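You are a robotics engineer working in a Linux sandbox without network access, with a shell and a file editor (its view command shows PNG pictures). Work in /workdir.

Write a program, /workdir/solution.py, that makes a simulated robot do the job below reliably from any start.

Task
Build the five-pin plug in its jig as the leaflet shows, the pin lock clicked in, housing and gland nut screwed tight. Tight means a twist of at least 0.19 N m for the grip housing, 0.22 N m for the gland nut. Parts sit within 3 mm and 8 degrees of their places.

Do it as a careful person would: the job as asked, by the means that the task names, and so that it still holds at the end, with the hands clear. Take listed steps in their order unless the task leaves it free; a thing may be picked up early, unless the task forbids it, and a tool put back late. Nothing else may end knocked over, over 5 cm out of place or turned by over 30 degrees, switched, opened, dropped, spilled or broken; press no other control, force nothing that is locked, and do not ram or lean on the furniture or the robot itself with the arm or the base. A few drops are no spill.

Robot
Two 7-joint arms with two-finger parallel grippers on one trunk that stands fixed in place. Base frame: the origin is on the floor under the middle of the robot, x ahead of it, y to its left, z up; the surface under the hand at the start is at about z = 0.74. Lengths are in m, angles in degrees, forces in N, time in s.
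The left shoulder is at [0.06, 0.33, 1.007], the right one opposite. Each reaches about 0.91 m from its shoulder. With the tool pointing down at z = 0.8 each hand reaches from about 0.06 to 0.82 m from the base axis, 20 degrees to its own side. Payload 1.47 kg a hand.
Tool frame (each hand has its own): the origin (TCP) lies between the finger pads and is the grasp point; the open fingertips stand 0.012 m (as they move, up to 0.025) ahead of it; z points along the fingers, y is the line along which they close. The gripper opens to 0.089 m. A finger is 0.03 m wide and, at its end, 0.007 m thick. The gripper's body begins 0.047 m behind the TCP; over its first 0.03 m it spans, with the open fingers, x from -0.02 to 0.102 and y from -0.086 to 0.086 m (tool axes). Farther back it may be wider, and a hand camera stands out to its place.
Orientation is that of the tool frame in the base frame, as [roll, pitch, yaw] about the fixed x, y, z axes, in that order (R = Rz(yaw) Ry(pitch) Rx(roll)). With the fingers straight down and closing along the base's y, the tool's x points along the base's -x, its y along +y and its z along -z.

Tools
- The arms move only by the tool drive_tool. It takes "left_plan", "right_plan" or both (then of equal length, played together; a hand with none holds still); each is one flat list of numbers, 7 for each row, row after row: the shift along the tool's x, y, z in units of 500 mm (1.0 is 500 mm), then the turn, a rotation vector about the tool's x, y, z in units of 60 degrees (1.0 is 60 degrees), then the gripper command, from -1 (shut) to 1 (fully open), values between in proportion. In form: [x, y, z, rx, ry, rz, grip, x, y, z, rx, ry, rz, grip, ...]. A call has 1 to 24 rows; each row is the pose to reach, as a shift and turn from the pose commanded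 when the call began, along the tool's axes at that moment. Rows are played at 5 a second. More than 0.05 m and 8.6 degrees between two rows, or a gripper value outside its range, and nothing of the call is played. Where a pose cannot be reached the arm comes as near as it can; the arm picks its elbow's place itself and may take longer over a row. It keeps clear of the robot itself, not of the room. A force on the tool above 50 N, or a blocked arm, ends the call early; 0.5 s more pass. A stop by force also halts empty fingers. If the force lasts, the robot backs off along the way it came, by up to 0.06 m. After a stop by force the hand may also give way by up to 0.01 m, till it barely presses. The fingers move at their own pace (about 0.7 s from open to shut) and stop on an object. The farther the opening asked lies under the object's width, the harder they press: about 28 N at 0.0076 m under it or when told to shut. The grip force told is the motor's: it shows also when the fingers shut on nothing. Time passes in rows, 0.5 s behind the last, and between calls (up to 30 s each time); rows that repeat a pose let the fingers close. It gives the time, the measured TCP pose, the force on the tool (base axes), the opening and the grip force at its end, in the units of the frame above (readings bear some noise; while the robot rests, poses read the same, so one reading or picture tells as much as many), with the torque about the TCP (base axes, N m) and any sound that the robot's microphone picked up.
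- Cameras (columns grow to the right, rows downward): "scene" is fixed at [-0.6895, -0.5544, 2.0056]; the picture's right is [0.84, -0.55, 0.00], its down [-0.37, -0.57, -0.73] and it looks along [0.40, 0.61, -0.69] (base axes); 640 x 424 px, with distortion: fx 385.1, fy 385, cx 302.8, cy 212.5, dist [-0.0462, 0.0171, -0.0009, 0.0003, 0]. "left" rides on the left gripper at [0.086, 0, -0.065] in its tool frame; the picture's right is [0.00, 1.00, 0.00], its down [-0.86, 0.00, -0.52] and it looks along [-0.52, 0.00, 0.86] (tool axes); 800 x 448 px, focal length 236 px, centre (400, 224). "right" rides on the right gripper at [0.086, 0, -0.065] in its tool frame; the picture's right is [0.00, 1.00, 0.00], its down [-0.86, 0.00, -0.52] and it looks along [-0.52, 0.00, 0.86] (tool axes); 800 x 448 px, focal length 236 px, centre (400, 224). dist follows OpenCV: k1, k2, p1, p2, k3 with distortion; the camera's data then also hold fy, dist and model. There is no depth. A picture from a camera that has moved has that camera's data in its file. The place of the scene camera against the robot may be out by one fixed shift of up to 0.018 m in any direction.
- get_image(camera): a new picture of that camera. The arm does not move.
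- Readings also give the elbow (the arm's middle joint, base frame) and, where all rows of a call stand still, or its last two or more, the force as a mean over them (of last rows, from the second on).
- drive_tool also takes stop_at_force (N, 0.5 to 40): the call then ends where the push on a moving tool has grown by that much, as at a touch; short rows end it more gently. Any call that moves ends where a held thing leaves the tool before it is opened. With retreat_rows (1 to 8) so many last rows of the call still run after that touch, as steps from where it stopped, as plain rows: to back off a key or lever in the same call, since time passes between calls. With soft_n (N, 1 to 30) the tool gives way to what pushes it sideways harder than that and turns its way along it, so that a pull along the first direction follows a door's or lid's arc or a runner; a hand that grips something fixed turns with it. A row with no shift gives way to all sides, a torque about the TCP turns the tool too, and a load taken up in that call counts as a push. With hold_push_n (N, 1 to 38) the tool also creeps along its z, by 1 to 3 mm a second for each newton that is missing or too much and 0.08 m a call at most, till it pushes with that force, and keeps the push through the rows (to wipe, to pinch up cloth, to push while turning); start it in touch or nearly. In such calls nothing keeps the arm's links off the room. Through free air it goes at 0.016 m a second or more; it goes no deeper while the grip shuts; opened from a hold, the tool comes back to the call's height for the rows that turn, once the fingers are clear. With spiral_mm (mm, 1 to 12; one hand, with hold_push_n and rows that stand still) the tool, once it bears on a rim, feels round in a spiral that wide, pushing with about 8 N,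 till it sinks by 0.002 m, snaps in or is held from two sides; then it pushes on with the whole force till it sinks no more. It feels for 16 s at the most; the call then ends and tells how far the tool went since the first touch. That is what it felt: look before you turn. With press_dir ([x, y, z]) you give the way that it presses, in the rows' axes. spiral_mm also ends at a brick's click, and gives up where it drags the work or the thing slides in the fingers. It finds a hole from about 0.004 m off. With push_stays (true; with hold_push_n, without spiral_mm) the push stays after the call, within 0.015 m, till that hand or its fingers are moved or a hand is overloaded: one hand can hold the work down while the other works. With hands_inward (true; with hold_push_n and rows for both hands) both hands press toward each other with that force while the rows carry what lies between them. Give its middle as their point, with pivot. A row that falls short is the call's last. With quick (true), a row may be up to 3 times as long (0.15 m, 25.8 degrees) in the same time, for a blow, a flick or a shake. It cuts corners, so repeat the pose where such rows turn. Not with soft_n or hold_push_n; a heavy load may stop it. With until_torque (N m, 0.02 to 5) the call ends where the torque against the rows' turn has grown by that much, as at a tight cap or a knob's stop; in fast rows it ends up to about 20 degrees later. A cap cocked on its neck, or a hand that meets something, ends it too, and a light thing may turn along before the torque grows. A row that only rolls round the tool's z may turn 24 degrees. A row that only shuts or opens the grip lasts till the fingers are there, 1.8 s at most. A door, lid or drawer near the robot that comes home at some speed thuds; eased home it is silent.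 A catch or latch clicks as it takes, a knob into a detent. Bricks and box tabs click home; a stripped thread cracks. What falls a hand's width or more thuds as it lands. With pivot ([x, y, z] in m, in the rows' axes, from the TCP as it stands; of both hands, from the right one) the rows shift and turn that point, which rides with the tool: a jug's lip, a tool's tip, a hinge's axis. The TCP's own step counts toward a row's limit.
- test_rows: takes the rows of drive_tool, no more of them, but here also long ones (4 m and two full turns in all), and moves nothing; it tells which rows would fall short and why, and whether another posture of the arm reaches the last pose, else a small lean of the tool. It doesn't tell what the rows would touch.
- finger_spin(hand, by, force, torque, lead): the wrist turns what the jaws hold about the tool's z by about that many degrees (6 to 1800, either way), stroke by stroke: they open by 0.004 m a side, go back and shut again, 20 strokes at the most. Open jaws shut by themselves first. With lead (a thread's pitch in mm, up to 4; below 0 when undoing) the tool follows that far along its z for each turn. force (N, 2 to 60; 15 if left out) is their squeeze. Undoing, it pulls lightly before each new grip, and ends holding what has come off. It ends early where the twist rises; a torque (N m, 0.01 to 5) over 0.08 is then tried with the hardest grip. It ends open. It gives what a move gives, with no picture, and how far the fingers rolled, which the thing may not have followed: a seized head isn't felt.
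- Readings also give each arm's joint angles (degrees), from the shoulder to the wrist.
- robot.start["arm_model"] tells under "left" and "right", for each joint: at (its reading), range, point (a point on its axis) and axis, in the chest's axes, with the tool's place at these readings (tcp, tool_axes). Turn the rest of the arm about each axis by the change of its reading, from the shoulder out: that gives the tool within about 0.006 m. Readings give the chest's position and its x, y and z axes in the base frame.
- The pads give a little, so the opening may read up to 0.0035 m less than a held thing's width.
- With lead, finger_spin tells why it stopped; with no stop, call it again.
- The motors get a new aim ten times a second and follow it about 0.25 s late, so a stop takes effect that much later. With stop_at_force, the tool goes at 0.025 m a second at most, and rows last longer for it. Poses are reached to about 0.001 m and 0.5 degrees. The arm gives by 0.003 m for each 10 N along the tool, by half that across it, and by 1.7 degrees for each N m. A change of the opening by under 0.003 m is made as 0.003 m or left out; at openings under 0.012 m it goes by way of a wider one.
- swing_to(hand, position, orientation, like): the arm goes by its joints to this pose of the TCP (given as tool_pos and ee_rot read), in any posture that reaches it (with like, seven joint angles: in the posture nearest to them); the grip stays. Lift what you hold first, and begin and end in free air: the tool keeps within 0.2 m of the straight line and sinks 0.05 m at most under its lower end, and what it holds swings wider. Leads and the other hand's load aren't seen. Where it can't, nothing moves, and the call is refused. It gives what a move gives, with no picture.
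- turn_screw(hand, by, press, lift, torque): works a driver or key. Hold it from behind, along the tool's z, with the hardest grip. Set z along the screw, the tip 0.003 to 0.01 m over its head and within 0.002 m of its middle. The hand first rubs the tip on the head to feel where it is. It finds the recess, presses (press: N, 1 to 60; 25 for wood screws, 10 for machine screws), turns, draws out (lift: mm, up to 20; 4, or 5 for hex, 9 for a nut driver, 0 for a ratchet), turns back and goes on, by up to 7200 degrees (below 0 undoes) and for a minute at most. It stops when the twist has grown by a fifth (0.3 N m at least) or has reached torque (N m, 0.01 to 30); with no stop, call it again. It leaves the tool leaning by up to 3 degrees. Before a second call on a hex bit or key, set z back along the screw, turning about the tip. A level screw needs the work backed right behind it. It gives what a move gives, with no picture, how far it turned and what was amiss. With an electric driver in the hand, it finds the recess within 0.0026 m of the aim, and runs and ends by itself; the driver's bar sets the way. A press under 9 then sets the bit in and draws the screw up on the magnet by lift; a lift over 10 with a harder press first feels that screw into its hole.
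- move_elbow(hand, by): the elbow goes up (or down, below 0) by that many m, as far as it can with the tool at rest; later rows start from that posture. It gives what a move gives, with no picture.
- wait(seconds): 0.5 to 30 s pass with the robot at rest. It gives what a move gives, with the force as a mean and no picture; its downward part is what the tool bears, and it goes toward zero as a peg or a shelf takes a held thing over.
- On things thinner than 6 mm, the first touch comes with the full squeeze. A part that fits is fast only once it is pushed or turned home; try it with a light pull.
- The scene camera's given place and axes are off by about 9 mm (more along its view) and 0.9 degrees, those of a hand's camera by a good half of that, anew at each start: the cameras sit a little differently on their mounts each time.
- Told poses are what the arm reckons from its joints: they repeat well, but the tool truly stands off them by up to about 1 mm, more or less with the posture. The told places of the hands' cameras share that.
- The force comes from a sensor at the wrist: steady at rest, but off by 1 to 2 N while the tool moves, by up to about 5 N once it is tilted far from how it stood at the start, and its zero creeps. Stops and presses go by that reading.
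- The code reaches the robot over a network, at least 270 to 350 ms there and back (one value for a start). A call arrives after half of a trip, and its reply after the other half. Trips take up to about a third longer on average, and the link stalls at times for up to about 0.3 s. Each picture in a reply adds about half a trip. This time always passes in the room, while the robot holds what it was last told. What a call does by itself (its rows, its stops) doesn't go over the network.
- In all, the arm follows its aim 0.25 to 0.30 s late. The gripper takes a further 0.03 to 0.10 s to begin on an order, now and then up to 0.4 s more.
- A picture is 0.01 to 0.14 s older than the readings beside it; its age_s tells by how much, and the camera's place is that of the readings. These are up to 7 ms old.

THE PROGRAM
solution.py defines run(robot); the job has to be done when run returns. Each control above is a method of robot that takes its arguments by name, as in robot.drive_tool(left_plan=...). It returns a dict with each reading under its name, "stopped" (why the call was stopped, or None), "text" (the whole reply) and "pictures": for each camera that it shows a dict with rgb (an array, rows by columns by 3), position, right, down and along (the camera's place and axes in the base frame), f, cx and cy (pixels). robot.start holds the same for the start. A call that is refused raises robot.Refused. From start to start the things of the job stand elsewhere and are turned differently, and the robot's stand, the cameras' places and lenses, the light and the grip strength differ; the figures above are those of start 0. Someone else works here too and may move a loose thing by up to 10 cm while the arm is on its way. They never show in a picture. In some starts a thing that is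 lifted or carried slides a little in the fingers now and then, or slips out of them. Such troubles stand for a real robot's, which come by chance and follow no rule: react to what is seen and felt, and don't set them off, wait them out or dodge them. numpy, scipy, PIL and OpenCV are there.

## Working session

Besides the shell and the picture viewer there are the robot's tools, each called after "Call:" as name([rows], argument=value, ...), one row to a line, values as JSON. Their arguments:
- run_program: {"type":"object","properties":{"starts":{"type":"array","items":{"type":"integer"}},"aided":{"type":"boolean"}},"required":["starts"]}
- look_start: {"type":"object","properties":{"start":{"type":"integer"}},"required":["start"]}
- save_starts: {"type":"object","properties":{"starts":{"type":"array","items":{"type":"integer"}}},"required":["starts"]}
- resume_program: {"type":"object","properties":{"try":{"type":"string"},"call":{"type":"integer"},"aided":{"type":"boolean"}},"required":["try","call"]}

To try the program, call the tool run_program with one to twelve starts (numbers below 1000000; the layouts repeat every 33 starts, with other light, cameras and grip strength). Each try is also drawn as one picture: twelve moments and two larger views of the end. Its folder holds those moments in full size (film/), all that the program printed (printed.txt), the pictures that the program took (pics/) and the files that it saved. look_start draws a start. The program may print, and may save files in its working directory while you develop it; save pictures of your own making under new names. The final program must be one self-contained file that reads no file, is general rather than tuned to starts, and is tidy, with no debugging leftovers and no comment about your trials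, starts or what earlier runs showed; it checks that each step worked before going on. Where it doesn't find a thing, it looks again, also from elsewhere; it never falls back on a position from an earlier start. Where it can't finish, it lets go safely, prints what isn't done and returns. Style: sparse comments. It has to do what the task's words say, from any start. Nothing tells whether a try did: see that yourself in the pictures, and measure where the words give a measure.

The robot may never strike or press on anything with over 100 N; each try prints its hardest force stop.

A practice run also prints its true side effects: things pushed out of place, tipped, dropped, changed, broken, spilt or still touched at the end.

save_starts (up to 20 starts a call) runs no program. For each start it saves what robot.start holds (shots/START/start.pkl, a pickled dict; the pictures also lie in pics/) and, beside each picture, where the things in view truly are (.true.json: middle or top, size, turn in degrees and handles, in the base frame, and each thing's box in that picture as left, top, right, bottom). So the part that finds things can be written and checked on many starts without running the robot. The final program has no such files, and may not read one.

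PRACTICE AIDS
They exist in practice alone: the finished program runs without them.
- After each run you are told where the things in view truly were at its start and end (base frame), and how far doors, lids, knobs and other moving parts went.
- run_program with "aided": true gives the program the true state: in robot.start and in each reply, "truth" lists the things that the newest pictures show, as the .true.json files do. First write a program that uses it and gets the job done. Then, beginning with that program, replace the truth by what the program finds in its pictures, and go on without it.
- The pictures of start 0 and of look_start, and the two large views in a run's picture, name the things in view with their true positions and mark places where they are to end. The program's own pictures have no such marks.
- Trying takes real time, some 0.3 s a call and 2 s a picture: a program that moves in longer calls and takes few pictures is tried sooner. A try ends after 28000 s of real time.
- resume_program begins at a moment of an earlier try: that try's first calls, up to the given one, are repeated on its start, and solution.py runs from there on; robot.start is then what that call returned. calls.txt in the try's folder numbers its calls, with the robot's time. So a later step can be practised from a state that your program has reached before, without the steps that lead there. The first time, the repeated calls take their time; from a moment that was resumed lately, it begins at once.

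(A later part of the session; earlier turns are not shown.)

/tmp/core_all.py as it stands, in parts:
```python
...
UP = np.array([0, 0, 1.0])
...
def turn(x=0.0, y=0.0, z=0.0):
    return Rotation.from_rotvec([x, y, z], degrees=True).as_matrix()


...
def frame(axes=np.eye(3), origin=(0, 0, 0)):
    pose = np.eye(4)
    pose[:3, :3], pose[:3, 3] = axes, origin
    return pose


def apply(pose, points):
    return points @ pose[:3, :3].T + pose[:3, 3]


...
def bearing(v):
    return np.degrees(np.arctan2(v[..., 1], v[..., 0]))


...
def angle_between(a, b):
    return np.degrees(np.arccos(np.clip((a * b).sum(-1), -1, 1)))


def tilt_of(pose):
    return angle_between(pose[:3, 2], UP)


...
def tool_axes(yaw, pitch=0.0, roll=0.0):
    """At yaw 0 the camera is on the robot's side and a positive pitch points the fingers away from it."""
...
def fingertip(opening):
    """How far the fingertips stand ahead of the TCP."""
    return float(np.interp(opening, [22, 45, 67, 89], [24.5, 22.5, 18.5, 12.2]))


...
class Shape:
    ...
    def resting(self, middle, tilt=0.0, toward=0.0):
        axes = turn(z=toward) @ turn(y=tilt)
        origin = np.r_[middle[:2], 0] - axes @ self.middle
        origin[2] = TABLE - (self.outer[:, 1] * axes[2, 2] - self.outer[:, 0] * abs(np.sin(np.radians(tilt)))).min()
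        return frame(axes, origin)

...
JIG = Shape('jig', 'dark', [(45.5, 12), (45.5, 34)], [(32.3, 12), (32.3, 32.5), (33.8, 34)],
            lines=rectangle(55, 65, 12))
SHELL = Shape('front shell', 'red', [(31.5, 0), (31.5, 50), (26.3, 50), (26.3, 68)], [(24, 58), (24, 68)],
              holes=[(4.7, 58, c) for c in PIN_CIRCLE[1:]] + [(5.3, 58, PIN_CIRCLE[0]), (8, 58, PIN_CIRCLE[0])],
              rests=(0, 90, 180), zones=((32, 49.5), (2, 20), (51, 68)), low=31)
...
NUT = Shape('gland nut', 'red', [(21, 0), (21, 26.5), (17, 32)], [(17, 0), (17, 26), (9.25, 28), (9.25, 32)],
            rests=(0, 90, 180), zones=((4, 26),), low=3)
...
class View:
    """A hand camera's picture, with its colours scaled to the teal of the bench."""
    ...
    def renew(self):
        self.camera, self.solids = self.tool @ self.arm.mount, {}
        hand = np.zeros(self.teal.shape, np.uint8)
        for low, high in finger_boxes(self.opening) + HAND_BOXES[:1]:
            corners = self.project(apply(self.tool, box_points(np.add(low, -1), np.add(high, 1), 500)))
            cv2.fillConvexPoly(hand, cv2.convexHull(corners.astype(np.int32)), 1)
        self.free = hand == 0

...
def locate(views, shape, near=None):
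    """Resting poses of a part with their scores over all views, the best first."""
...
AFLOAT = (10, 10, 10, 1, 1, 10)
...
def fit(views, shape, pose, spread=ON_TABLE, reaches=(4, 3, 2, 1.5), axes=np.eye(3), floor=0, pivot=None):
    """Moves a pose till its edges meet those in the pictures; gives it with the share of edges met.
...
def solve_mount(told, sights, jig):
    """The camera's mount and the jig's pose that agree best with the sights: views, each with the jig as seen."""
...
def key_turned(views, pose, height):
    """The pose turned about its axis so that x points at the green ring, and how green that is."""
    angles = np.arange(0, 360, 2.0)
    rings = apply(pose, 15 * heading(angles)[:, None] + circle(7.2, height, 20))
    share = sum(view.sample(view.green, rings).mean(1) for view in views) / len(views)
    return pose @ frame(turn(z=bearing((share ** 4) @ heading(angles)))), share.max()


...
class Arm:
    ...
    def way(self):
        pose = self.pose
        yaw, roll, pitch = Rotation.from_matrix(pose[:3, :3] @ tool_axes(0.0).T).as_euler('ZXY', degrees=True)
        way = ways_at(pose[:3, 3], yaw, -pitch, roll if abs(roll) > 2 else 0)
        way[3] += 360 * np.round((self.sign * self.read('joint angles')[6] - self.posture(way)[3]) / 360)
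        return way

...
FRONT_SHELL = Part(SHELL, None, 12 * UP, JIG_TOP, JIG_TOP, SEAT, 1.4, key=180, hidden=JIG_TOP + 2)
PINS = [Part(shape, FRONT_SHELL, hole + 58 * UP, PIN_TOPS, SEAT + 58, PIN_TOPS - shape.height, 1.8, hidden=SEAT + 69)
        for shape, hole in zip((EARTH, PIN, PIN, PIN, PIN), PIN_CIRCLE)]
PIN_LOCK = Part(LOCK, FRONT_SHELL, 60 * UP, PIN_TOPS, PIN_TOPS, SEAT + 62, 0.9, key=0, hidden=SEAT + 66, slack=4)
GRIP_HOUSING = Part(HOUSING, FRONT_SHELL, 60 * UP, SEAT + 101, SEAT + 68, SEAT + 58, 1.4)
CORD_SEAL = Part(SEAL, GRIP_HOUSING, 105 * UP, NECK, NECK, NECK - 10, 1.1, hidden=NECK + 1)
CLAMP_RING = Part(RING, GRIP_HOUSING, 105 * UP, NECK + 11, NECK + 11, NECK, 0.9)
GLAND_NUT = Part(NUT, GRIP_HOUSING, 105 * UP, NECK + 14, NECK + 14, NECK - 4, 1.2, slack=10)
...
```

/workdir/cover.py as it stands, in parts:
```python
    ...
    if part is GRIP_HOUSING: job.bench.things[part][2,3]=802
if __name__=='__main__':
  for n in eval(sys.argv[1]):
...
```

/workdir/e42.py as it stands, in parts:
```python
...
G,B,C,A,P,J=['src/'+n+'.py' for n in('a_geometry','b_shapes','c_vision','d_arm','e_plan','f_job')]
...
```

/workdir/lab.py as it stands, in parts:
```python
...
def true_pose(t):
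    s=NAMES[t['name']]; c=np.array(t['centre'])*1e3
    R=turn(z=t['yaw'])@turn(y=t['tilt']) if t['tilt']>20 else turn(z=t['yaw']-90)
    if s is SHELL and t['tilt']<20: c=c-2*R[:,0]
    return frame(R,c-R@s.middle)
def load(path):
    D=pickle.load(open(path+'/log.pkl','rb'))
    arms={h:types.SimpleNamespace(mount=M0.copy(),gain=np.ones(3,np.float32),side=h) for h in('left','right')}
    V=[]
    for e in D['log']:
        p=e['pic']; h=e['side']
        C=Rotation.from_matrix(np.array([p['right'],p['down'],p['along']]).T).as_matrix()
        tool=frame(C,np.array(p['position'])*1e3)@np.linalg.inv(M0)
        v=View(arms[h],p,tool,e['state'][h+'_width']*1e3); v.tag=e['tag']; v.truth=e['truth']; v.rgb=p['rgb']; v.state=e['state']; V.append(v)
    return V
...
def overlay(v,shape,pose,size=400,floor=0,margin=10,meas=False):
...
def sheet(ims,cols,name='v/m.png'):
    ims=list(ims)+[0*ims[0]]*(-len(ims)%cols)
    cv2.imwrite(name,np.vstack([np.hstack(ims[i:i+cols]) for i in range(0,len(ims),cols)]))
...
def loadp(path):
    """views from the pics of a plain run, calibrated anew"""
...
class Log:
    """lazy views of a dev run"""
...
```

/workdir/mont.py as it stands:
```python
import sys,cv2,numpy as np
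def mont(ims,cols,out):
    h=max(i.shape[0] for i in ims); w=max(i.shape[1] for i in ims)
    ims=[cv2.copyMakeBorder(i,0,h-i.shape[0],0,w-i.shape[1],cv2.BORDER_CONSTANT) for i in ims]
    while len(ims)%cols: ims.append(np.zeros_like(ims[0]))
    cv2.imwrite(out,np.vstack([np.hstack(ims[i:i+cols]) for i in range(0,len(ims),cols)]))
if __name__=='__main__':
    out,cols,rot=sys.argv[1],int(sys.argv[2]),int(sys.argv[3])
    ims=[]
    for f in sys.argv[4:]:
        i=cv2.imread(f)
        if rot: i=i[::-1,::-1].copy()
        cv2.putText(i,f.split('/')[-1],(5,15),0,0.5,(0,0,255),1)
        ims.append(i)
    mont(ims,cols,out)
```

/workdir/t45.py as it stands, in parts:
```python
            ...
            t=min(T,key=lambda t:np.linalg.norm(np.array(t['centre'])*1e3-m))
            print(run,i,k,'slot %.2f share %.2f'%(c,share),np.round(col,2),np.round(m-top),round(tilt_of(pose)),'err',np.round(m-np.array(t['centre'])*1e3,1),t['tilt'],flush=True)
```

View /workdir/v/m.png

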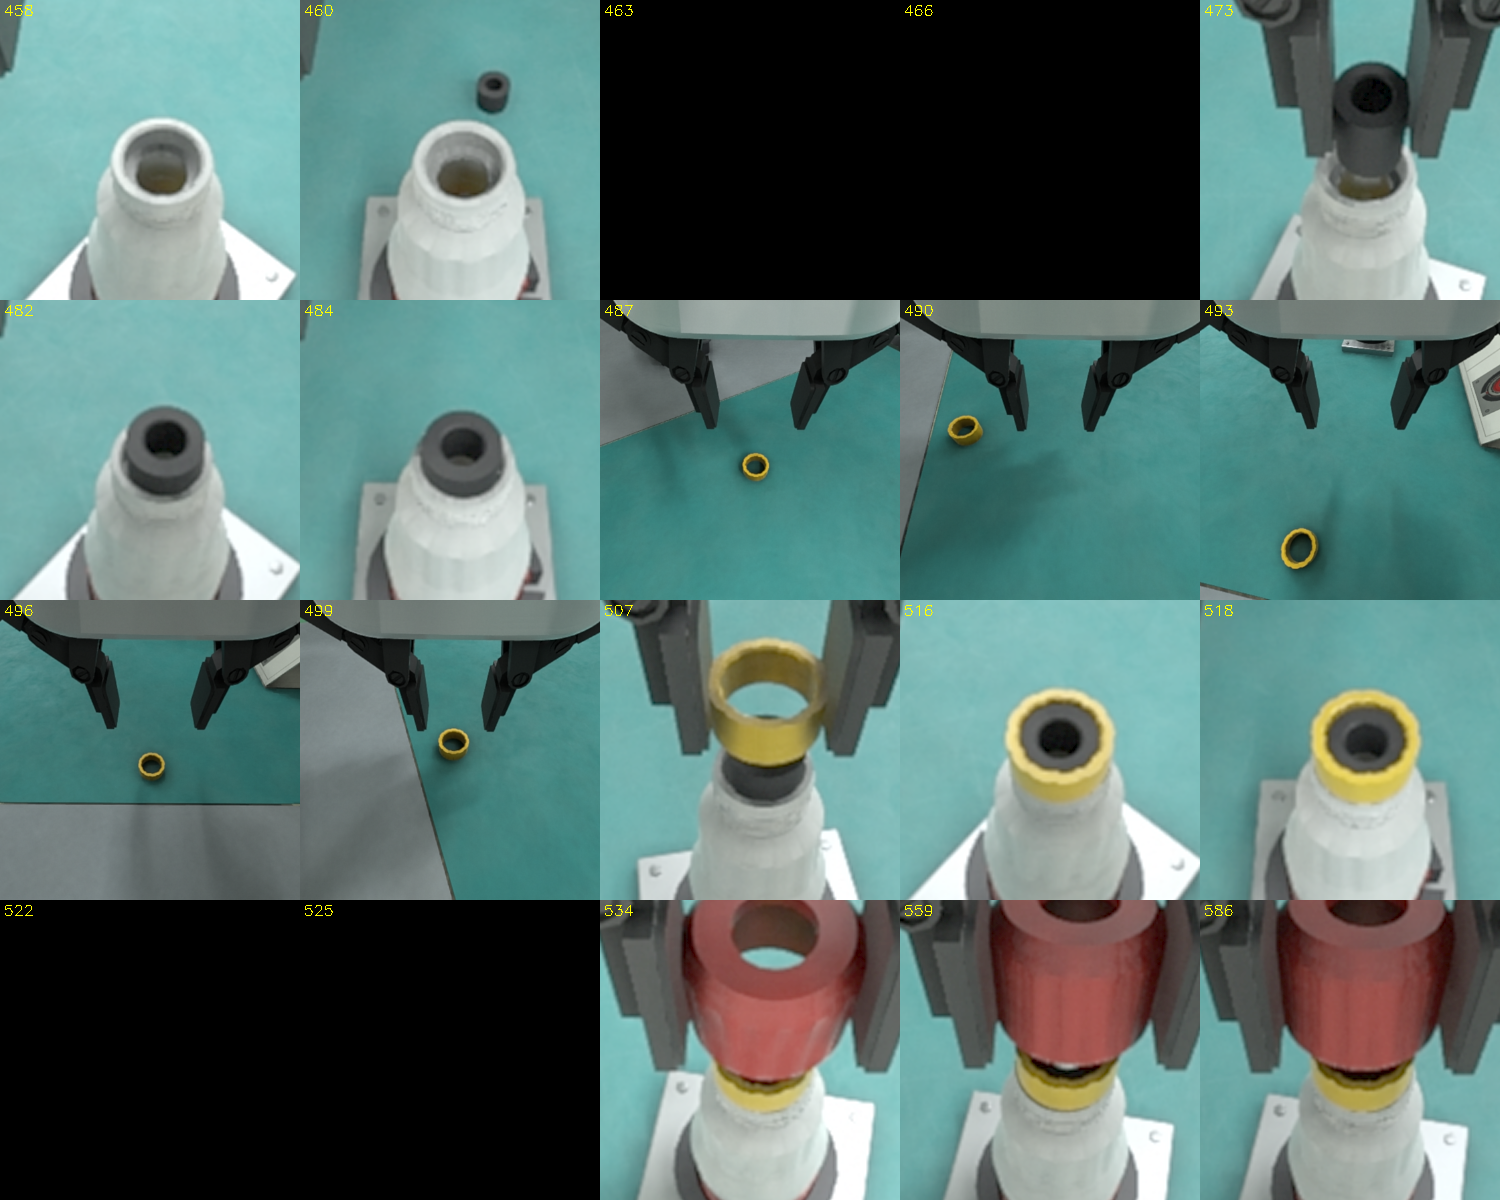

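```bash
cd /workdir && cat > t1.py <<'E'
from lab import *
import json
V=loadp('runs/050_start201')
print(sorted(V)[:40])
# calibrate right arm from its jig views
jig=frame(origin=(630,-100,740))
arm=V[534].arm
sights=[]
for n in sorted(V)[:22]:
    v=V[n]
    if v.arm is not arm: continue
    st=[jig]+[frame(origin=p[:3,3]) for _,p in locate([v],JIG,jig[:3,3])[:2]]
    p,s=max([fit([v],JIG,x,AFLOAT,(8,6,4,3,2)) for x in st],key=second)
    if s>0.5: sights.append((v,p))
arm.mount,j=solve_mount(Arm_told,sights,jig); print(len(sights),j[:3,3],(np.linalg.inv(Arm_told)@arm.mount)[:3,3])
pickle.dump((arm.mount,j),open('v/m201.pkl','wb'))
def way_of(T):
    yaw,roll,pitch=Rotation.from_matrix(T[:3,:3]@tool_axes(0.0).T).as_euler('ZXY',degrees=True); return np.r_[T[:3,3],yaw,-pitch,roll]
ims=[]
for n in (522,525,534,559,586):
    v=V[n]; v.opening=41 if n>530 else 56; v.renew(); print(n,way_of(v.tool))
    if n<530:
        p,s=fit([v],NUT,NUT.resting([753,-26])); print('  ',p[:3,3],s); ims.append(overlay(v,NUT,p)); continue
    R=[]
    ax=tool_axes(way_of(v.tool)[3])
    for sw in range(-40,41,8):
      for dz in (-8,-4,0,4,8):
        for dx in (-6,0,6):
          c=apply(v.tool,np.array([dx,0,12+dz])); A=turn(*ax@[0,sw,0]); st=frame(A,c-A@NUT.middle)
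          R.append(fit([v],NUT,st,(3,0.5,3,0.5,5,0.1),(5,3,2,1.5),ax))
    R.sort(key=second,reverse=True)
    for p,s in R[:3]:
        h=np.linalg.inv(v.tool)@p; print('  ',round(s,2),'world',p[:3,3],'tilt',round(tilt_of(p),1),'held mid',apply(h,NUT.middle),'axis',np.degrees(np.arctan2(-h[0,2],-h[2,2])))
    ims.append(overlay(v,NUT,R[0][0]))
sheet(ims,3)
E
python3 t1.py
```

```text
[6, 9, 11, 14, 20, 23, 25, 28, 33, 36, 38, 41, 43, 46, 53, 56, 58, 61, 63, 66, 70, 72, 76, 81, 90, 101, 105, 117, 119, 123, 126, 128, 131, 133, 138, 140, 142, 145, 150, 153]
10 [ 629.82 -100.19  739.61] [  4.72   2.58 -15.45]
522 [ 738.9   -66.81  844.33 -109.88  -19.83    0.15]
   [752.5  -26.81 740.  ] 1.0
525 [ 749.4   -26.81  811.57 -179.84  -15.05   -0.12]
   [751.97 -26.11 739.97] 0.7877094972067039
534 [ 626.36  -99.73  959.47 -170.19  -14.62    0.08]
   0.77 world [623.4  -99.89 933.02] tilt 0.3 held mid [-5.4  -0.37  9.39] axis -14.94873825120088
   0.76 world [623.37 -99.89 933.15] tilt 0.7 held mid [-5.3  -0.37  9.28] axis -15.290368240682087
   0.75 world [623.47 -99.88 932.98] tilt 0.1 held mid [-5.45 -0.36  9.42] axis -14.56457495493849
559 [ 626.65  -98.43  954.21 -169.98   -9.79   -0.09]
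   0.82 world [623.09 -98.67 929.87] tilt 13.3 held mid [-8.63 -0.47  7.42] axis 3.539727317761914
   0.81 world [623.19 -98.66 929.94] tilt 13.4 held mid [-8.54 -0.46  7.36] axis 3.6168199714315983
   0.81 world [623.21 -98.66 929.95] tilt 13.5 held mid [-8.52 -0.46  7.36] axis 3.658768264108323
586 [ 628.65 -101.46  954.27 -170.03   -9.74    0.2 ]
   0.84 world [ 625.12 -101.78  929.97] tilt 13.3 held mid [-8.58 -0.47  7.38] axis 3.5431190453453176
   0.82 world [ 625.23 -101.76  930.04] tilt 13.4 held mid [-8.49 -0.47  7.33] axis 3.6342989929883833
   0.82 world [ 625.19 -101.77  930.01] tilt 13.4 held mid [-8.52 -0.47  7.36] axis 3.6142799401563854
```

View /workdir/v/m.png

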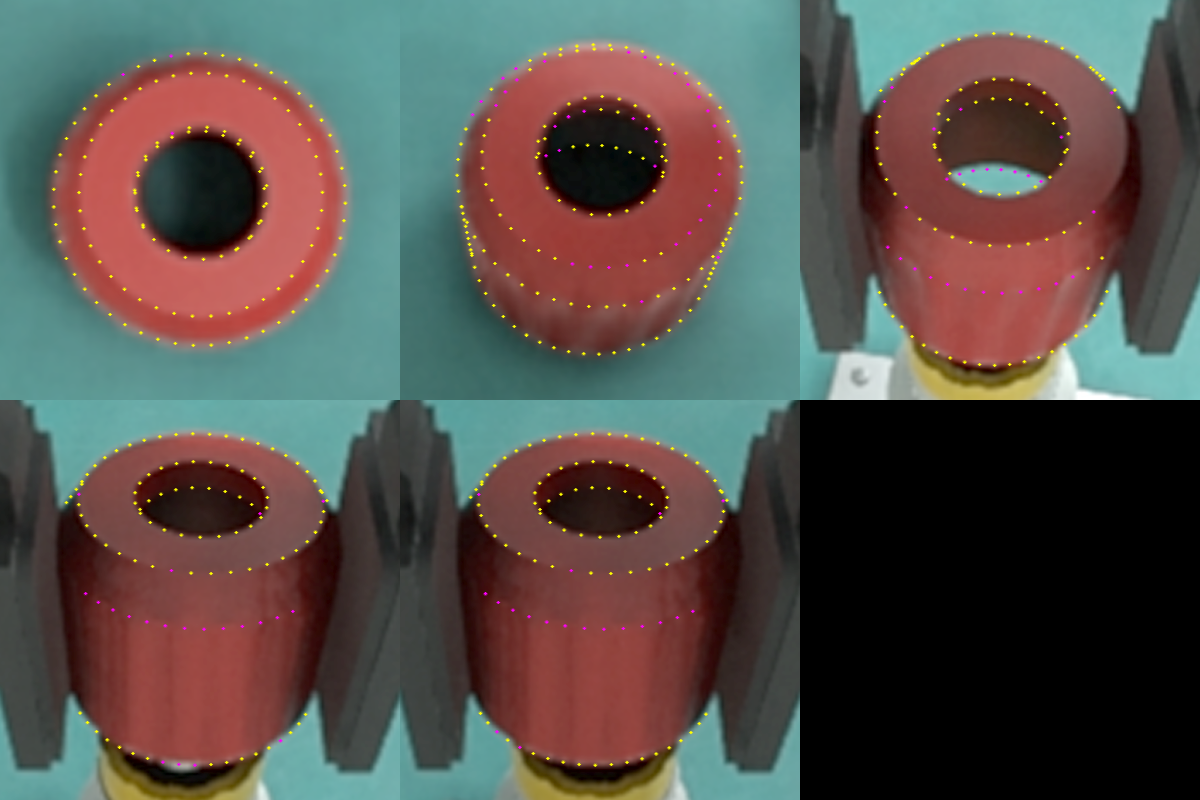

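```bash
cd /workdir && cat > solution.py <<'E'
def run(robot):
    s=robot.start
    print(s['right_tool_pos'],s['right_ee_rot'],s['right_width'],s['right_force'])
    r=robot.get_image(camera='right')
    print([t for t in r['truth'] if t['name']=='gland nut'])
E
```

```text
(no output)
```

Call:
resume_program(try="runs/050_start201", call=474, aided=true)

```text
start 201: the program ran to its end; ended at 1021 s after 1 calls; force stops 0; side effects: plug nut is still touched; picture: runs/051_start201/film.png
truly, at the start (base frame, m): front shell middle [0.812, 0.22, 0.774], turned 19.0 degrees; brass pin middle [0.7, 0.17, 0.783], turned -90.0 degrees; brass pin middle [0.7, 0.14, 0.783], turned -90.0 degrees; green-banded earth pin middle [0.7, 0.11, 0.785], turned -90.0 degrees; brass pin middle [0.7, 0.08, 0.783], turned -90.0 degrees; brass pin middle [0.7, 0.05, 0.783], turned -90.0 degrees; cord seal middle [0.602, -0.249, 0.75], turned 71.0 degrees; clamp ring middle [0.645, -0.433, 0.747], turned -166.0 degrees; pin lock middle [0.563, -0.339, 0.76], turned -101.0 degrees; grip housing middle [0.749, -0.148, 0.766], turned 69.0 degrees; gland nut middle [0.753, -0.026, 0.756], turned -18.0 degrees; two-way adapter middle [0.568, 0.771, 0.749], turned 10.0 degrees; brown mailer right inner wall middle [0.483, 0.906, 0.741], turned to 0.0 degrees (shut 90.0, open 0.0); brown mailer right wall top middle [0.483, 0.94, 0.741], turned to 0.0 degrees (shut 90.0, open 0.0); brown mailer right outer wall middle [0.483, 0.975, 0.741], turned to -0.0 degrees (shut 90.0, open 0.0); brown mailer right front ear middle [0.394, 0.984, 0.741], turned to -0.0 degrees (shut 90.0, open 0.0)
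truly, at the end (base frame, m): front shell middle [0.628, -0.1, 0.786], turned -88.0 degrees; brass pin middle [0.625, -0.085, 0.797], turned -93.0 degrees; brass pin middle [0.642, -0.091, 0.797], turned -38.0 degrees; green-banded earth pin middle [0.614, -0.1, 0.794], turned -39.0 degrees; brass pin middle [0.642, -0.108, 0.797], turned -118.0 degrees; brass pin middle [0.625, -0.114, 0.797], turned -12.0 degrees; clamp ring middle [0.629, -0.1, 0.914], turned -146.0 degrees; grip housing middle [0.63, -0.1, 0.855], turned 84.0 degrees; gland nut middle [0.753, -0.027, 0.756], turned -17.0 degrees; leaflet middle [0.913, -0.159, 0.873], turned -91.0 degrees; two-way adapter middle [0.568, 0.771, 0.749], turned 10.0 degrees
truly, parts that move: brown mailer right inner wall turns from 90 (shut) to 0 (open) degrees: 0 at the start, 0 to 0 on the way, 0 at the end; brown mailer right wall top turns from 90 (shut) to 0 (open) degrees: 0 at the start, 0 to 0 on the way, 0 at the end; brown mailer right outer wall turns from 90 (shut) to 0 (open) degrees: -0 at the start, -0 to -0 on the way, -0 at the end; brown mailer right front ear turns from 90 (shut) to 0 (open) degrees: -0 at the start, -0 to -0 on the way, -0 at the end
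[0.7512, -0.0275, 0.7696] [-179.9, -15.0, 0.2] 0.0412 [0.6, -0.2, 0.6]
[{'name': 'gland nut', 'centre': [0.753, -0.027, 0.756], 'size': [0.042, 0.042, 0.032], 'yaw': -17.0, 'tilt': 0, 'foot_top_z': [0.74, 0.772]}]
```

Call:
resume_program(try="runs/050_start201", call=477, aided=true)

```text
start 201: the program ran to its end; ended at 1027 s after 1 calls; force stops 0; side effects: plug nut is still touched; picture: runs/052_start201/film.png
truly, at the start (base frame, m): front shell middle [0.812, 0.22, 0.774], turned 19.0 degrees; brass pin middle [0.7, 0.17, 0.783], turned -90.0 degrees; brass pin middle [0.7, 0.14, 0.783], turned -90.0 degrees; green-banded earth pin middle [0.7, 0.11, 0.785], turned -90.0 degrees; brass pin middle [0.7, 0.08, 0.783], turned -90.0 degrees; brass pin middle [0.7, 0.05, 0.783], turned -90.0 degrees; cord seal middle [0.602, -0.249, 0.75], turned 71.0 degrees; clamp ring middle [0.645, -0.433, 0.747], turned -166.0 degrees; pin lock middle [0.563, -0.339, 0.76], turned -101.0 degrees; grip housing middle [0.749, -0.148, 0.766], turned 69.0 degrees; gland nut middle [0.753, -0.026, 0.756], turned -18.0 degrees; two-way adapter middle [0.568, 0.771, 0.749], turned 10.0 degrees; brown mailer right inner wall middle [0.483, 0.906, 0.741], turned to 0.0 degrees (shut 90.0, open 0.0); brown mailer right wall top middle [0.483, 0.94, 0.741], turned to 0.0 degrees (shut 90.0, open 0.0); brown mailer right outer wall middle [0.483, 0.975, 0.741], turned to -0.0 degrees (shut 90.0, open 0.0); brown mailer right front ear middle [0.394, 0.984, 0.741], turned to -0.0 degrees (shut 90.0, open 0.0)
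truly, at the end (base frame, m): front shell middle [0.628, -0.1, 0.786], turned -88.0 degrees; clamp ring middle [0.629, -0.1, 0.914], turned -146.0 degrees; grip housing middle [0.63, -0.1, 0.855], turned 84.0 degrees; gland nut middle [0.626, -0.1, 0.949], turned -5.0 degrees; leaflet middle [0.913, -0.159, 0.873], turned -91.0 degrees; two-way adapter middle [0.568, 0.771, 0.749], turned 10.0 degrees
truly, parts that move: brown mailer right inner wall turns from 90 (shut) to 0 (open) degrees: 0 at the start, 0 to 0 on the way, 0 at the end; brown mailer right wall top turns from 90 (shut) to 0 (open) degrees: 0 at the start, 0 to 0 on the way, 0 at the end; brown mailer right outer wall turns from 90 (shut) to 0 (open) degrees: -0 at the start, -0 to -0 on the way, -0 at the end; brown mailer right front ear turns from 90 (shut) to 0 (open) degrees: -0 at the start, -0 to -0 on the way, -0 at the end
[0.6276, -0.101, 0.9614] [-180.0, -14.5, 9.9] 0.0408 [0.3, -0.5, 0.0]
[{'name': 'gland nut', 'centre': [0.626, -0.1, 0.949], 'size': [0.042, 0.042, 0.032], 'yaw': -5.0, 'tilt': 0, 'foot_top_z': [0.933, 0.965]}]
```

```bash
cd /workdir && ls runs/*/log.pkl | wc -l; du -sh runs; cat > ih_data.py <<'E'
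from lab import *
import os
out=[]
for f in sorted(glob.glob('runs/0[34]*/log.pkl')):
    run=f.split('/')[1]
    try: L=Log(run)
    except Exception as e: continue
    for i,e in enumerate(L.E):
        F=e.get('fits',[])
        if e['tag'] in('insert','put_down') and len(F)>=7 and len({x[0] for x in F[:7]})==1 and e['truth'] and 'mount' in e:
            out.append((run,i,F[0][0],F[0][1],F[0][2],e))
print(len(out))
pickle.dump([(r,i,n,p,s,{k:e[k] for k in('pic','side','mount','offset','truth','state','tag')}) for r,i,n,p,s,e in out],open('v/ih.pkl','wb'))
import collections; print(collections.Counter(o[2] for o in out))
E
python3 ih_data.py; ls -la v/ih.pkl; ls runs/050_start202/pics | grep png | head -45 | tr '\n' ' '
```

```text
62
14G	runs
429
Counter({'brass pin': 142, 'pin lock': 69, 'grip housing': 51, 'front shell': 47, 'cord seal': 43, 'earth pin': 36, 'clamp ring': 21, 'gland nut': 20})
-rw-r--r-- 1 agent agent 463822988 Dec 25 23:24 v/ih.pkl
000_left.png 000_right.png 000_scene.png 006_left.png 009_left.png 011_left.png 014_left.png 020_right.png 023_right.png 025_right.png 028_right.png 033_right.png 036_right.png 038_right.png 041_right.png 043_right.png 046_right.png 052_left.png 054_left.png 057_left.png 059_left.png 062_left.png 064_left.png 068_left.png 071_left.png 074_left.png 079_left.png 088_left.png 116_left.png 164_left.png 211_left.png 219_left.png 223_left.png 230_left.png 242_right.png 244_right.png 250_left.png 253_left.png 260_left.png 272_right.png 274_right.png 279_left.png 283_left.png 290_left.png 304_right.png 
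```

```bash
cd /workdir && df -h /workdir | tail -1; cat >> lab.py <<'E'
def way_of(T):
    yaw,roll,pitch=Rotation.from_matrix(T[:3,:3]@tool_axes(0.0).T).as_euler('ZXY',degrees=True); return np.r_[T[:3,3],yaw,-pitch,roll]
def calp(V,jig):
    """calibrates the arms of a plain run"""
    jig=frame(origin=jig)
    for arm in {id(v.arm):v.arm for v in V.values()}.values():
        sights=[]
        for n in sorted(V)[:21]:
            v=V[n]
            if v.arm is not arm: continue
            st=[jig]+[frame(origin=p[:3,3]) for _,p in locate([v],JIG,jig[:3,3])[:2]]
            p,s=max([fit([v],JIG,x,AFLOAT,(8,6,4,3,2)) for x in st],key=second)
            if s>0.5: sights.append((v,p))
        arm.mount,j=solve_mount(Arm_told,sights,jig); print(arm.side,len(sights),j[:3,3],(np.linalg.inv(Arm_told)@arm.mount)[:3,3])
    for v in V.values(): v.renew()
E
cat > t1.py <<'E'
from lab import *
V=loadp('runs/050_start202'); calp(V,(630,-50,740))
ims=[]
for n in (74,79,88,116,164,211,219,223,230):
    v=V[n]; w=way_of(v.tool); print(n,w)
    held=n in(88,116,164,211,230)
    v.opening=62 if held else 77; v.renew()
    if not held:
        c=locate([v],SHELL); p,s=fit([v],SHELL,c[0][1]); p,_=key_turned([v],p,58); p,s=fit([v],SHELL,p)
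        print('  ',p[:3,3],round(s,2),bearing(p[:3,0])); ims.append(overlay(v,SHELL,p)); last=p; lastw=w; continue
    R=[]; ax=tool_axes(w[3])
    for sw in (-10,0,10):
      for dz in (-8,0,8):
        for dx in (-6,0,6):
          c=apply(v.tool,np.array([dx,0,8+dz])); A=turn(*ax@[0,sw,0]); st=frame(A,c-A@(41*UP)); st,_=key_turned([v],st,58)
          R.append(fit([v],SHELL,st,(3,0.5,3,0.5,5,5),(5,3,2,1.5),ax))
    R.sort(key=second,reverse=True)
    for p,s in R[:2]:
        h=np.linalg.inv(v.tool)@p; print('  ',round(s,2),'world',p[:3,3],'tilt',round(tilt_of(p),1),'key',round(bearing(p[:3,0]),1),'held',apply(h,41*UP),'axis',np.degrees(np.arctan2(-h[0,2],-h[2,2])))
    ims.append(overlay(v,SHELL,R[0][0]))
sheet(ims,3)
E
python3 t1.py
```

```text
/dev/vda        252G   16G   66G  20% /
left 10 [629.24 -49.85 739.39] [1.81 9.69 2.51]
right 10 [629.96 -49.04 739.76] [ 2.86 -1.21 -9.  ]
74 [768.85 292.46 876.66 129.94 -10.06  -0.03]
   [787.26 276.98 740.34] 0.86 30.201583803834342
79 [781.74 275.23 837.07  30.08   5.14  -0.1 ]
   [788.26 275.76 740.51] 0.8 29.925750029196873
88 [630.51 -48.94 837.08 179.69   4.53   0.03]
   0.76 world [625.39 -49.41 785.06] tilt 0.6 key 179.8 held [-4.62  0.28 11.43] axis 5.054717537812932
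   0.48 world [627.96 -48.99 786.12] tilt 9.5 key 148.7 held [-8.44  0.03 11.23] axis 13.998893412892828
116 [ 628.48  -45.92  837.37 -178.35   -4.63    0.  ]
   0.72 world [632.67 -46.29 785.45] tilt 11.0 key -178.1 held [-4.6   0.31 11.35] axis 6.415128945509792
   0.39 world [630.19 -46.05 784.07] tilt 1.8 key -177.0 held [-0.57  0.23 12.32] axis -2.8377883722000967
164 [ 628.61  -51.84  836.58 -176.44   -4.06    0.08]
   0.4 world [635.65 -50.77 786.97] tilt 10.9 key -173.7 held [-1.35 -0.57  9.28] axis 6.889094188831976
   0.39 world [631.54 -52.09 794.99] tilt 11.4 key -3.5 held [-5.3   0.14  1.03] axis 7.361217574551722
211 [480.99 -61.9  815.98 140.11  -3.77   0.13]
   0.47 world [484.84 -65.6  764.02] tilt 11.3 key 139.9 held [-3.47  0.24 11.55] axis 7.523723584320749
   0.37 world [487.56 -67.56 776.77] tilt 10.2 key 0.3 held [ 1.46  0.16 -1.04] axis 6.469647516064246
219 [ 475.79  -61.37  879.51 -179.8    -0.26    0.24]
   [487.47 -66.63 740.31] 0.81 139.72293063599798
223 [485.88 -69.26 835.15 110.08  -0.16   0.15]
   [487.12 -66.89 740.42] 0.8 139.81209747603782
230 [629.19 -51.95 836.12 150.49  -0.32   0.14]
   0.72 world [626.95 -51.02 786.01] tilt 0.1 key -178.9 held [-2.36  0.24  9.1 ] axis -0.455740752622595
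   0.45 world [627.2  -51.13 785.5 ] tilt 3.7 key 176.1 held [-4.84  0.14  9.69] axis 3.3897299044269347
```

View /workdir/v/m.png

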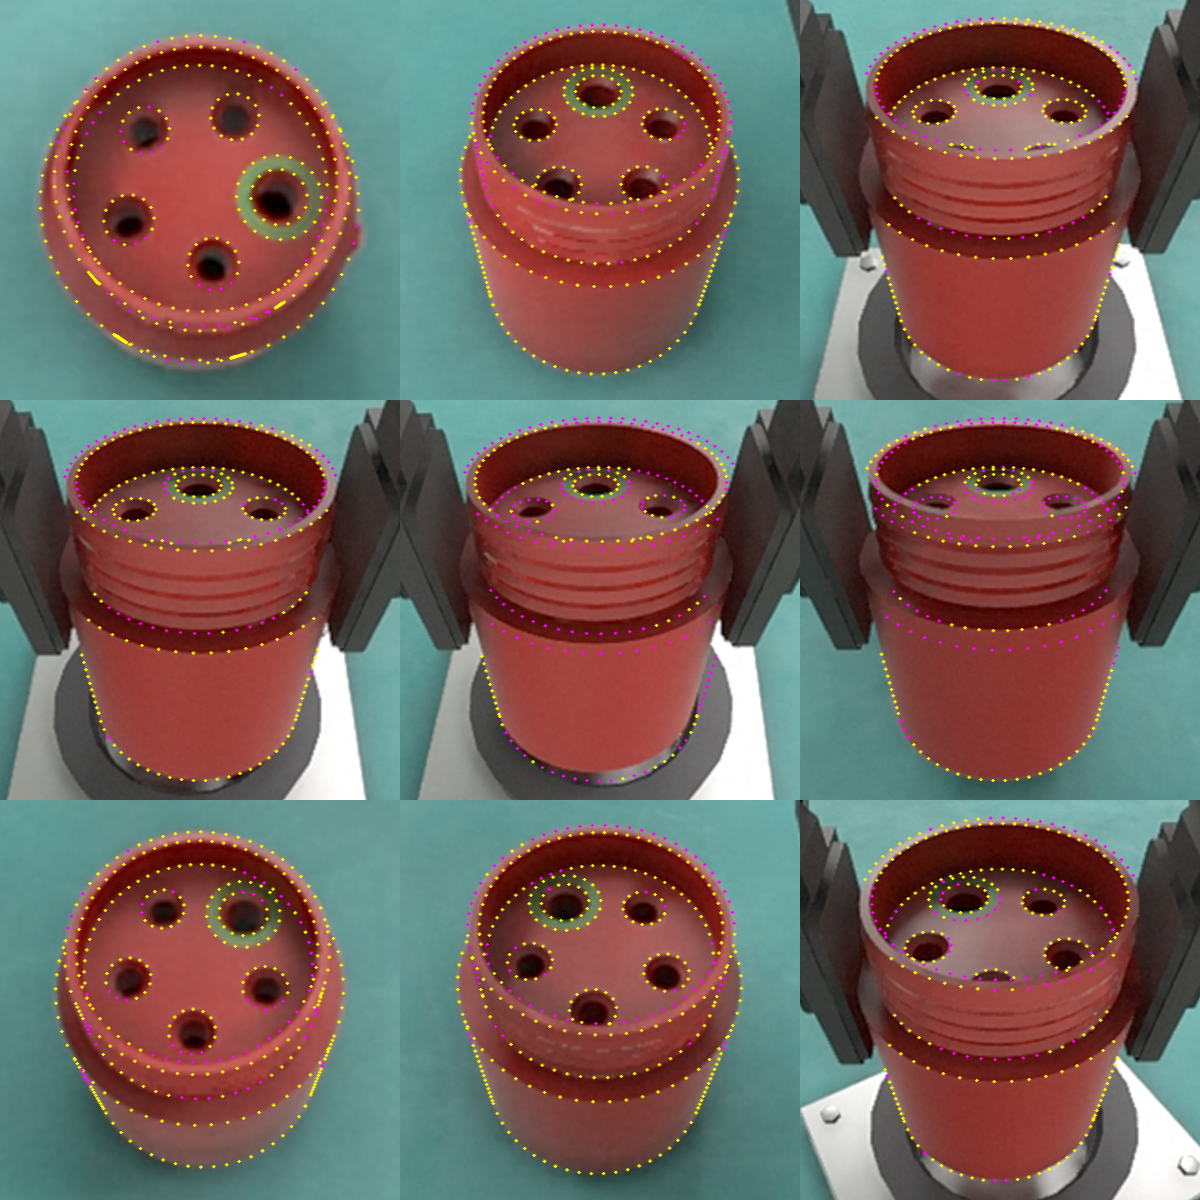

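```bash
cd /workdir && cat > ih_eval.py <<'E'
from lab import *
D=pickle.load(open('v/ih.pkl','rb'))
PARTS={p.name:p for p in (FRONT_SHELL,*PINS,PIN_LOCK,GRIP_HOUSING,CORD_SEAL,CLAMP_RING,GLAND_NUT)}
def view_of(e):
    p=e['pic']; a=types.SimpleNamespace(mount=e['mount'],gain=np.ones(3,np.float32),side=e['side'])
    C=Rotation.from_matrix(np.array([p['right'],p['down'],p['along']]).T).as_matrix()
    tool=frame(C,np.array(p['position'])*1e3)@np.linalg.inv(Arm_told); tool[:3,3]+=e['offset']
    v=View(a,p,tool,e['state'][e['side']+'_width']*1e3); v.rgb=p['rgb']; return v
def truth_of(e,name,pose):
    s=PARTS[name].shape
    c=[(np.linalg.norm(apply(true_pose(t),s.middle)-apply(pose,s.middle)),t) for t in e['truth'] if t['name']==name.replace('earth','green-banded earth')]
    return min(c,key=first)[1] if c else None
if __name__=='__main__':
  for k,(run,i,name,pose,share,e) in enumerate(D):
    t=truth_of(e,name,pose)
    if t is None: continue
    s=PARTS[name].shape; v=view_of(e); ax=tool_axes(way_of(v.tool)[3])
    d=(apply(true_pose(t),s.middle)-apply(pose,s.middle))@ax
    if 2.2<np.linalg.norm(d)<30 or abs(t['tilt']-tilt_of(pose))>4: print(k,run,i,name,e['tag'],'share %.2f'%share,'d',d,'tilt',t['tilt'],round(tilt_of(pose)))
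E
python3 ih_eval.py
```

```text
21 030_start18 506 brass pin put_down share 0.40 d [-5.25  0.5  -8.33] tilt 107 86
105 033_start25 24 front shell insert share 0.72 d [-0.01 -0.54  2.15] tilt 0 1
137 033_start30 59 grip housing put_down share 0.36 d [-2.17 -0.22 -0.63] tilt 3 1
218 035_start16 107 cord seal put_down share 0.58 d [1.56 0.18 1.95] tilt 1 0
229 035_start17 68 brass pin insert share 0.70 d [-5.22 -0.33  1.05] tilt 8 0
235 035_start17 125 cord seal put_down share 0.44 d [ 0.76 -0.4  -0.62] tilt 179 0
236 035_start17 128 cord seal insert share 0.63 d [-0.64 -0.66  0.99] tilt 180 0
237 035_start17 146 clamp ring insert share 0.64 d [ 0.53 -0.47  0.93] tilt 180 0
246 035_start18 82 brass pin insert share 0.68 d [-5.79 -0.38  0.04] tilt 9 0
259 035_start19 27 front shell put_down share 0.13 d [ 5.75 -1.33 20.48] tilt 12 1
260 035_start19 28 front shell put_down share 0.13 d [ 2.81 -2.26 19.55] tilt 1 1
274 035_start19 143 cord seal put_down share 0.43 d [ 0.61 -1.06 -0.3 ] tilt 179 0
275 035_start19 146 cord seal insert share 0.72 d [-0.2   0.19  0.  ] tilt 180 0
276 035_start19 147 cord seal insert share 0.79 d [-0.02 -0.78  0.22] tilt 180 0
277 035_start19 148 cord seal insert share 0.79 d [ 0.13 -0.51 -0.03] tilt 180 0
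278 035_start19 149 cord seal put_down share 0.87 d [ 0.86 -0.53 -0.03] tilt 180 0
279 035_start19 152 cord seal insert share 0.49 d [0.08 0.02 0.58] tilt 180 0
282 035_start19 191 cord seal insert share 0.56 d [ 0.02 -0.23  0.61] tilt 179 0
283 035_start19 209 cord seal put_down share 0.44 d [0.61 0.27 0.55] tilt 180 0
284 035_start19 212 cord seal insert share 0.51 d [ 0.59 -0.05 -0.05] tilt 180 1
287 035_start19 261 cord seal put_down share 0.29 d [ 0.63 -0.65 -0.64] tilt 179 1
288 035_start19 264 cord seal insert share 0.72 d [ 0.5  -0.54 -0.21] tilt 180 0
291 035_start19 303 cord seal put_down share 0.69 d [-0.06 -0.68 -1.34] tilt 180 1
292 035_start19 306 cord seal insert share 0.67 d [ 0.11 -0.25  0.13] tilt 180 1
293 035_start19 323 cord seal insert share 0.77 d [ 0.15 -0.98  0.27] tilt 180 1
340 042_start110 29 earth pin insert share 0.53 d [-0.79  0.57  6.9 ] tilt 1 0
354 042_start112 101 brass pin put_down share 0.41 d [ 2.35  0.02 -6.93] tilt 71 86
392 048_start117 77 grip housing put_down share 0.51 d [-2.73 -0.02 -0.01] tilt 1 0
```

```bash
cd /workdir && cat > ih2.py <<'E'
from ih_eval import *
import collections
def hyps(view,part,pose,way,opening):
    axes=tool_axes(way[3]); pads=apply(view.tool,UP*(fingertip(opening)-7))
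    kept,share=fit([view],part.shape,pose,(0.3,0.4,0.5,0.3,0.4,0.3),(1.5,1.5),axes,pivot=pads)
    keyed=part.key is not None and tilt_of(pose)<20
    out=[('kept',share,kept)]
    def go(kind,spread,changes):
        for side,drop,swivel,twist in changes:
            spin=turn(*axes@[0,swivel,twist]); start=frame(spin,pads-spin@pads+axes@[side,0,0]-drop*UP)@pose
            p,m=fit([view],part.shape,start,spread,(5,3,2,1.5),axes,pivot=pads); out.append((kind,m,p))
    ch=[(0,d,0,0) for d in range(-4,17,4)]+([] if part.is_pin else [(0,0,8,0),(0,0,-8,0)])+([(0,0,0,5),(0,0,0,-5)] if keyed else [])
    go('old',(0.3,0.4,4,0.3,0.4 if part.is_pin else 4,4 if keyed else 0.3),ch)
    go('free',(3,0.4,4,0.3,0.4 if part.is_pin else 4,4 if keyed else 0.3),ch)
    go('more',(3,0.4,4,0.3,0.4 if part.is_pin else 4,4 if keyed else 0.3),[(s,d,0,0) for s in(-5,5) for d in (0,6)]+([] if part.is_pin else [(0,0,16,0),(0,0,-16,0)]))
    if part.is_pin: go('pinsw',(0.5,0.4,3,0.3,4,0.3),[(0,0,8,0),(0,0,-8,0)])
    return out
if __name__=='__main__':
  half=int(sys.argv[1]); rng=np.random.default_rng(half); R=[]; cnt=collections.Counter()
  for k,(run,i,name,pose,share,e) in enumerate(D):
    if k%2!=half: continue
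    t=truth_of(e,name,pose)
    if t is None: continue
    part=PARTS[name]; s=part.shape
    if np.linalg.norm(apply(true_pose(t),s.middle)-apply(pose,s.middle))>1.8 or min(abs(t['tilt']-tilt_of(pose)),abs(180-t['tilt']-tilt_of(pose)))>2.5: continue
    cnt[name]+=1
    if cnt[name]>28: continue
    v=view_of(e); way=way_of(v.tool); axes=tool_axes(way[3]); pads=apply(v.tool,UP*(fingertip(v.opening)-7))
    for kind in('none','down','side','swivel','all'):
        side=rng.choice([-1,1])*rng.uniform(2.5,7)*(kind in('side','all')); drop=rng.uniform(4,10)*(kind in('down','all')); sw=rng.choice([-1,1])*rng.uniform(5,18)*(kind=='swivel')+rng.uniform(-6,6)*(kind=='all')*(not part.is_pin)
        spin=turn(*axes@[0,sw,0]); bel=frame(spin,pads-spin@pads+axes@[side,0,0]+drop*UP)@pose
        R.append((k,name,kind,pose,bel,axes,hyps(v,part,bel,way,v.opening)))
  pickle.dump(R,open(f'v/ih{half}.pkl','wb'))
E
export OMP_NUM_THREADS=1 OPENBLAS_NUM_THREADS=1; time (python3 ih2.py 0 & python3 ih2.py 1; wait)
```

```text
real	2m28.198s
user	4m48.581s
sys	0m0.906s
```

```bash
cd /workdir && cat > ih3.py <<'E'
from lab import *
import collections
R=pickle.load(open('v/ih0.pkl','rb'))+pickle.load(open('v/ih1.pkl','rb'))
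def choose(rule,name,bel,H):
    pin='pin' in name and 'lock' not in name
    kept=H[0]; res=[(kept[1]+0.12,kept[2])]
    for kind,m,p in H[1:]:
        if kind not in rule: continue
        rise=p[2,3]-bel[2,3]; sh=np.linalg.norm(p[:3,3]-bel[:3,3])
        if pin and (abs(rise)<3 if kind=='old' else sh<3): res.append((m+0.12+rule[kind],kept[2]))
        else: res.append((m-0.12*(rise>2)+rule[kind],p))
    return max(res,key=first)[1]
rules={'old':{'old':0},'free':{'free':0,'more':0},'both5':{'old':0,'free':-0.05,'more':-0.05},'both10':{'old':0,'free':-0.1,'more':-0.1},'psw':{'old':0,'free':-0.1,'more':-0.1,'pinsw':-0.1}}
T=collections.defaultdict(list)
for k,name,kind,pose,bel,axes,H in R:
    for r,rule in rules.items():
        p=choose(rule,name,bel,H); d=p[:3,3]-pose[:3,3]; a=angle_between(p[:3,2],pose[:3,2])
        T[name,kind,r].append(np.hypot(*d[:2])>1.8 or abs(d[2])>2.5 or a>4)
for name in sorted({x[0] for x in T}):
    print(f'{name:13s} n{len(T[name,"none","old"])}',' | '.join(kind+' '+' '.join(f'{sum(T[name,kind,r]):2d}' for r in rules) for kind in('none','down','side','swivel','all')))
print(list(rules))
E
python3 ih3.py
```

```text
brass pin     n56 none  0  1  0  0  0 | down  4 22 16 11 11 | side 56 23 32 41 41 | swivel 56 56 56 56 49 | all 55 27 33 44 44
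clamp ring    n20 none  0  0  0  0  0 | down  0  1  0  0  0 | side 20  0  1  1  1 | swivel  1  0  1  1  1 | all 20  1  1  6  6
cord seal     n41 none  3  4  4  4  4 | down  5 11 11  9  9 | side 41 15 19 23 23 | swivel  7 13 10  9  9 | all 40 13 18 22 22
earth pin     n33 none  0  1  0  0  0 | down  1  6  6  3  3 | side 33  4  7 14 14 | swivel 33 33 33 33 21 | all 32  6 14 19 20
front shell   n38 none  0  0  0  0  0 | down  0  0  0  0  0 | side 35  2  2  2  2 | swivel 11  0  1  1  1 | all 38 11 12 13 13
gland nut     n19 none  0  0  0  0  0 | down  0  0  0  0  0 | side 19  0  0  0  0 | swivel  0  0  0  0  0 | all 19  0  0  0  0
grip housing  n45 none  1  1  1  1  1 | down 15 17 15 15 15 | side 38  8 11 15 15 | swivel 15  5  4  4  4 | all 38 10 15 21 21
pin lock      n56 none  0  0  0  0  0 | down  0  0  0  0  0 | side 56  2  6 15 15 | swivel  3  3  1  1  1 | all 51  0  2 14 14
['old', 'free', 'both5', 'both10', 'psw']
```

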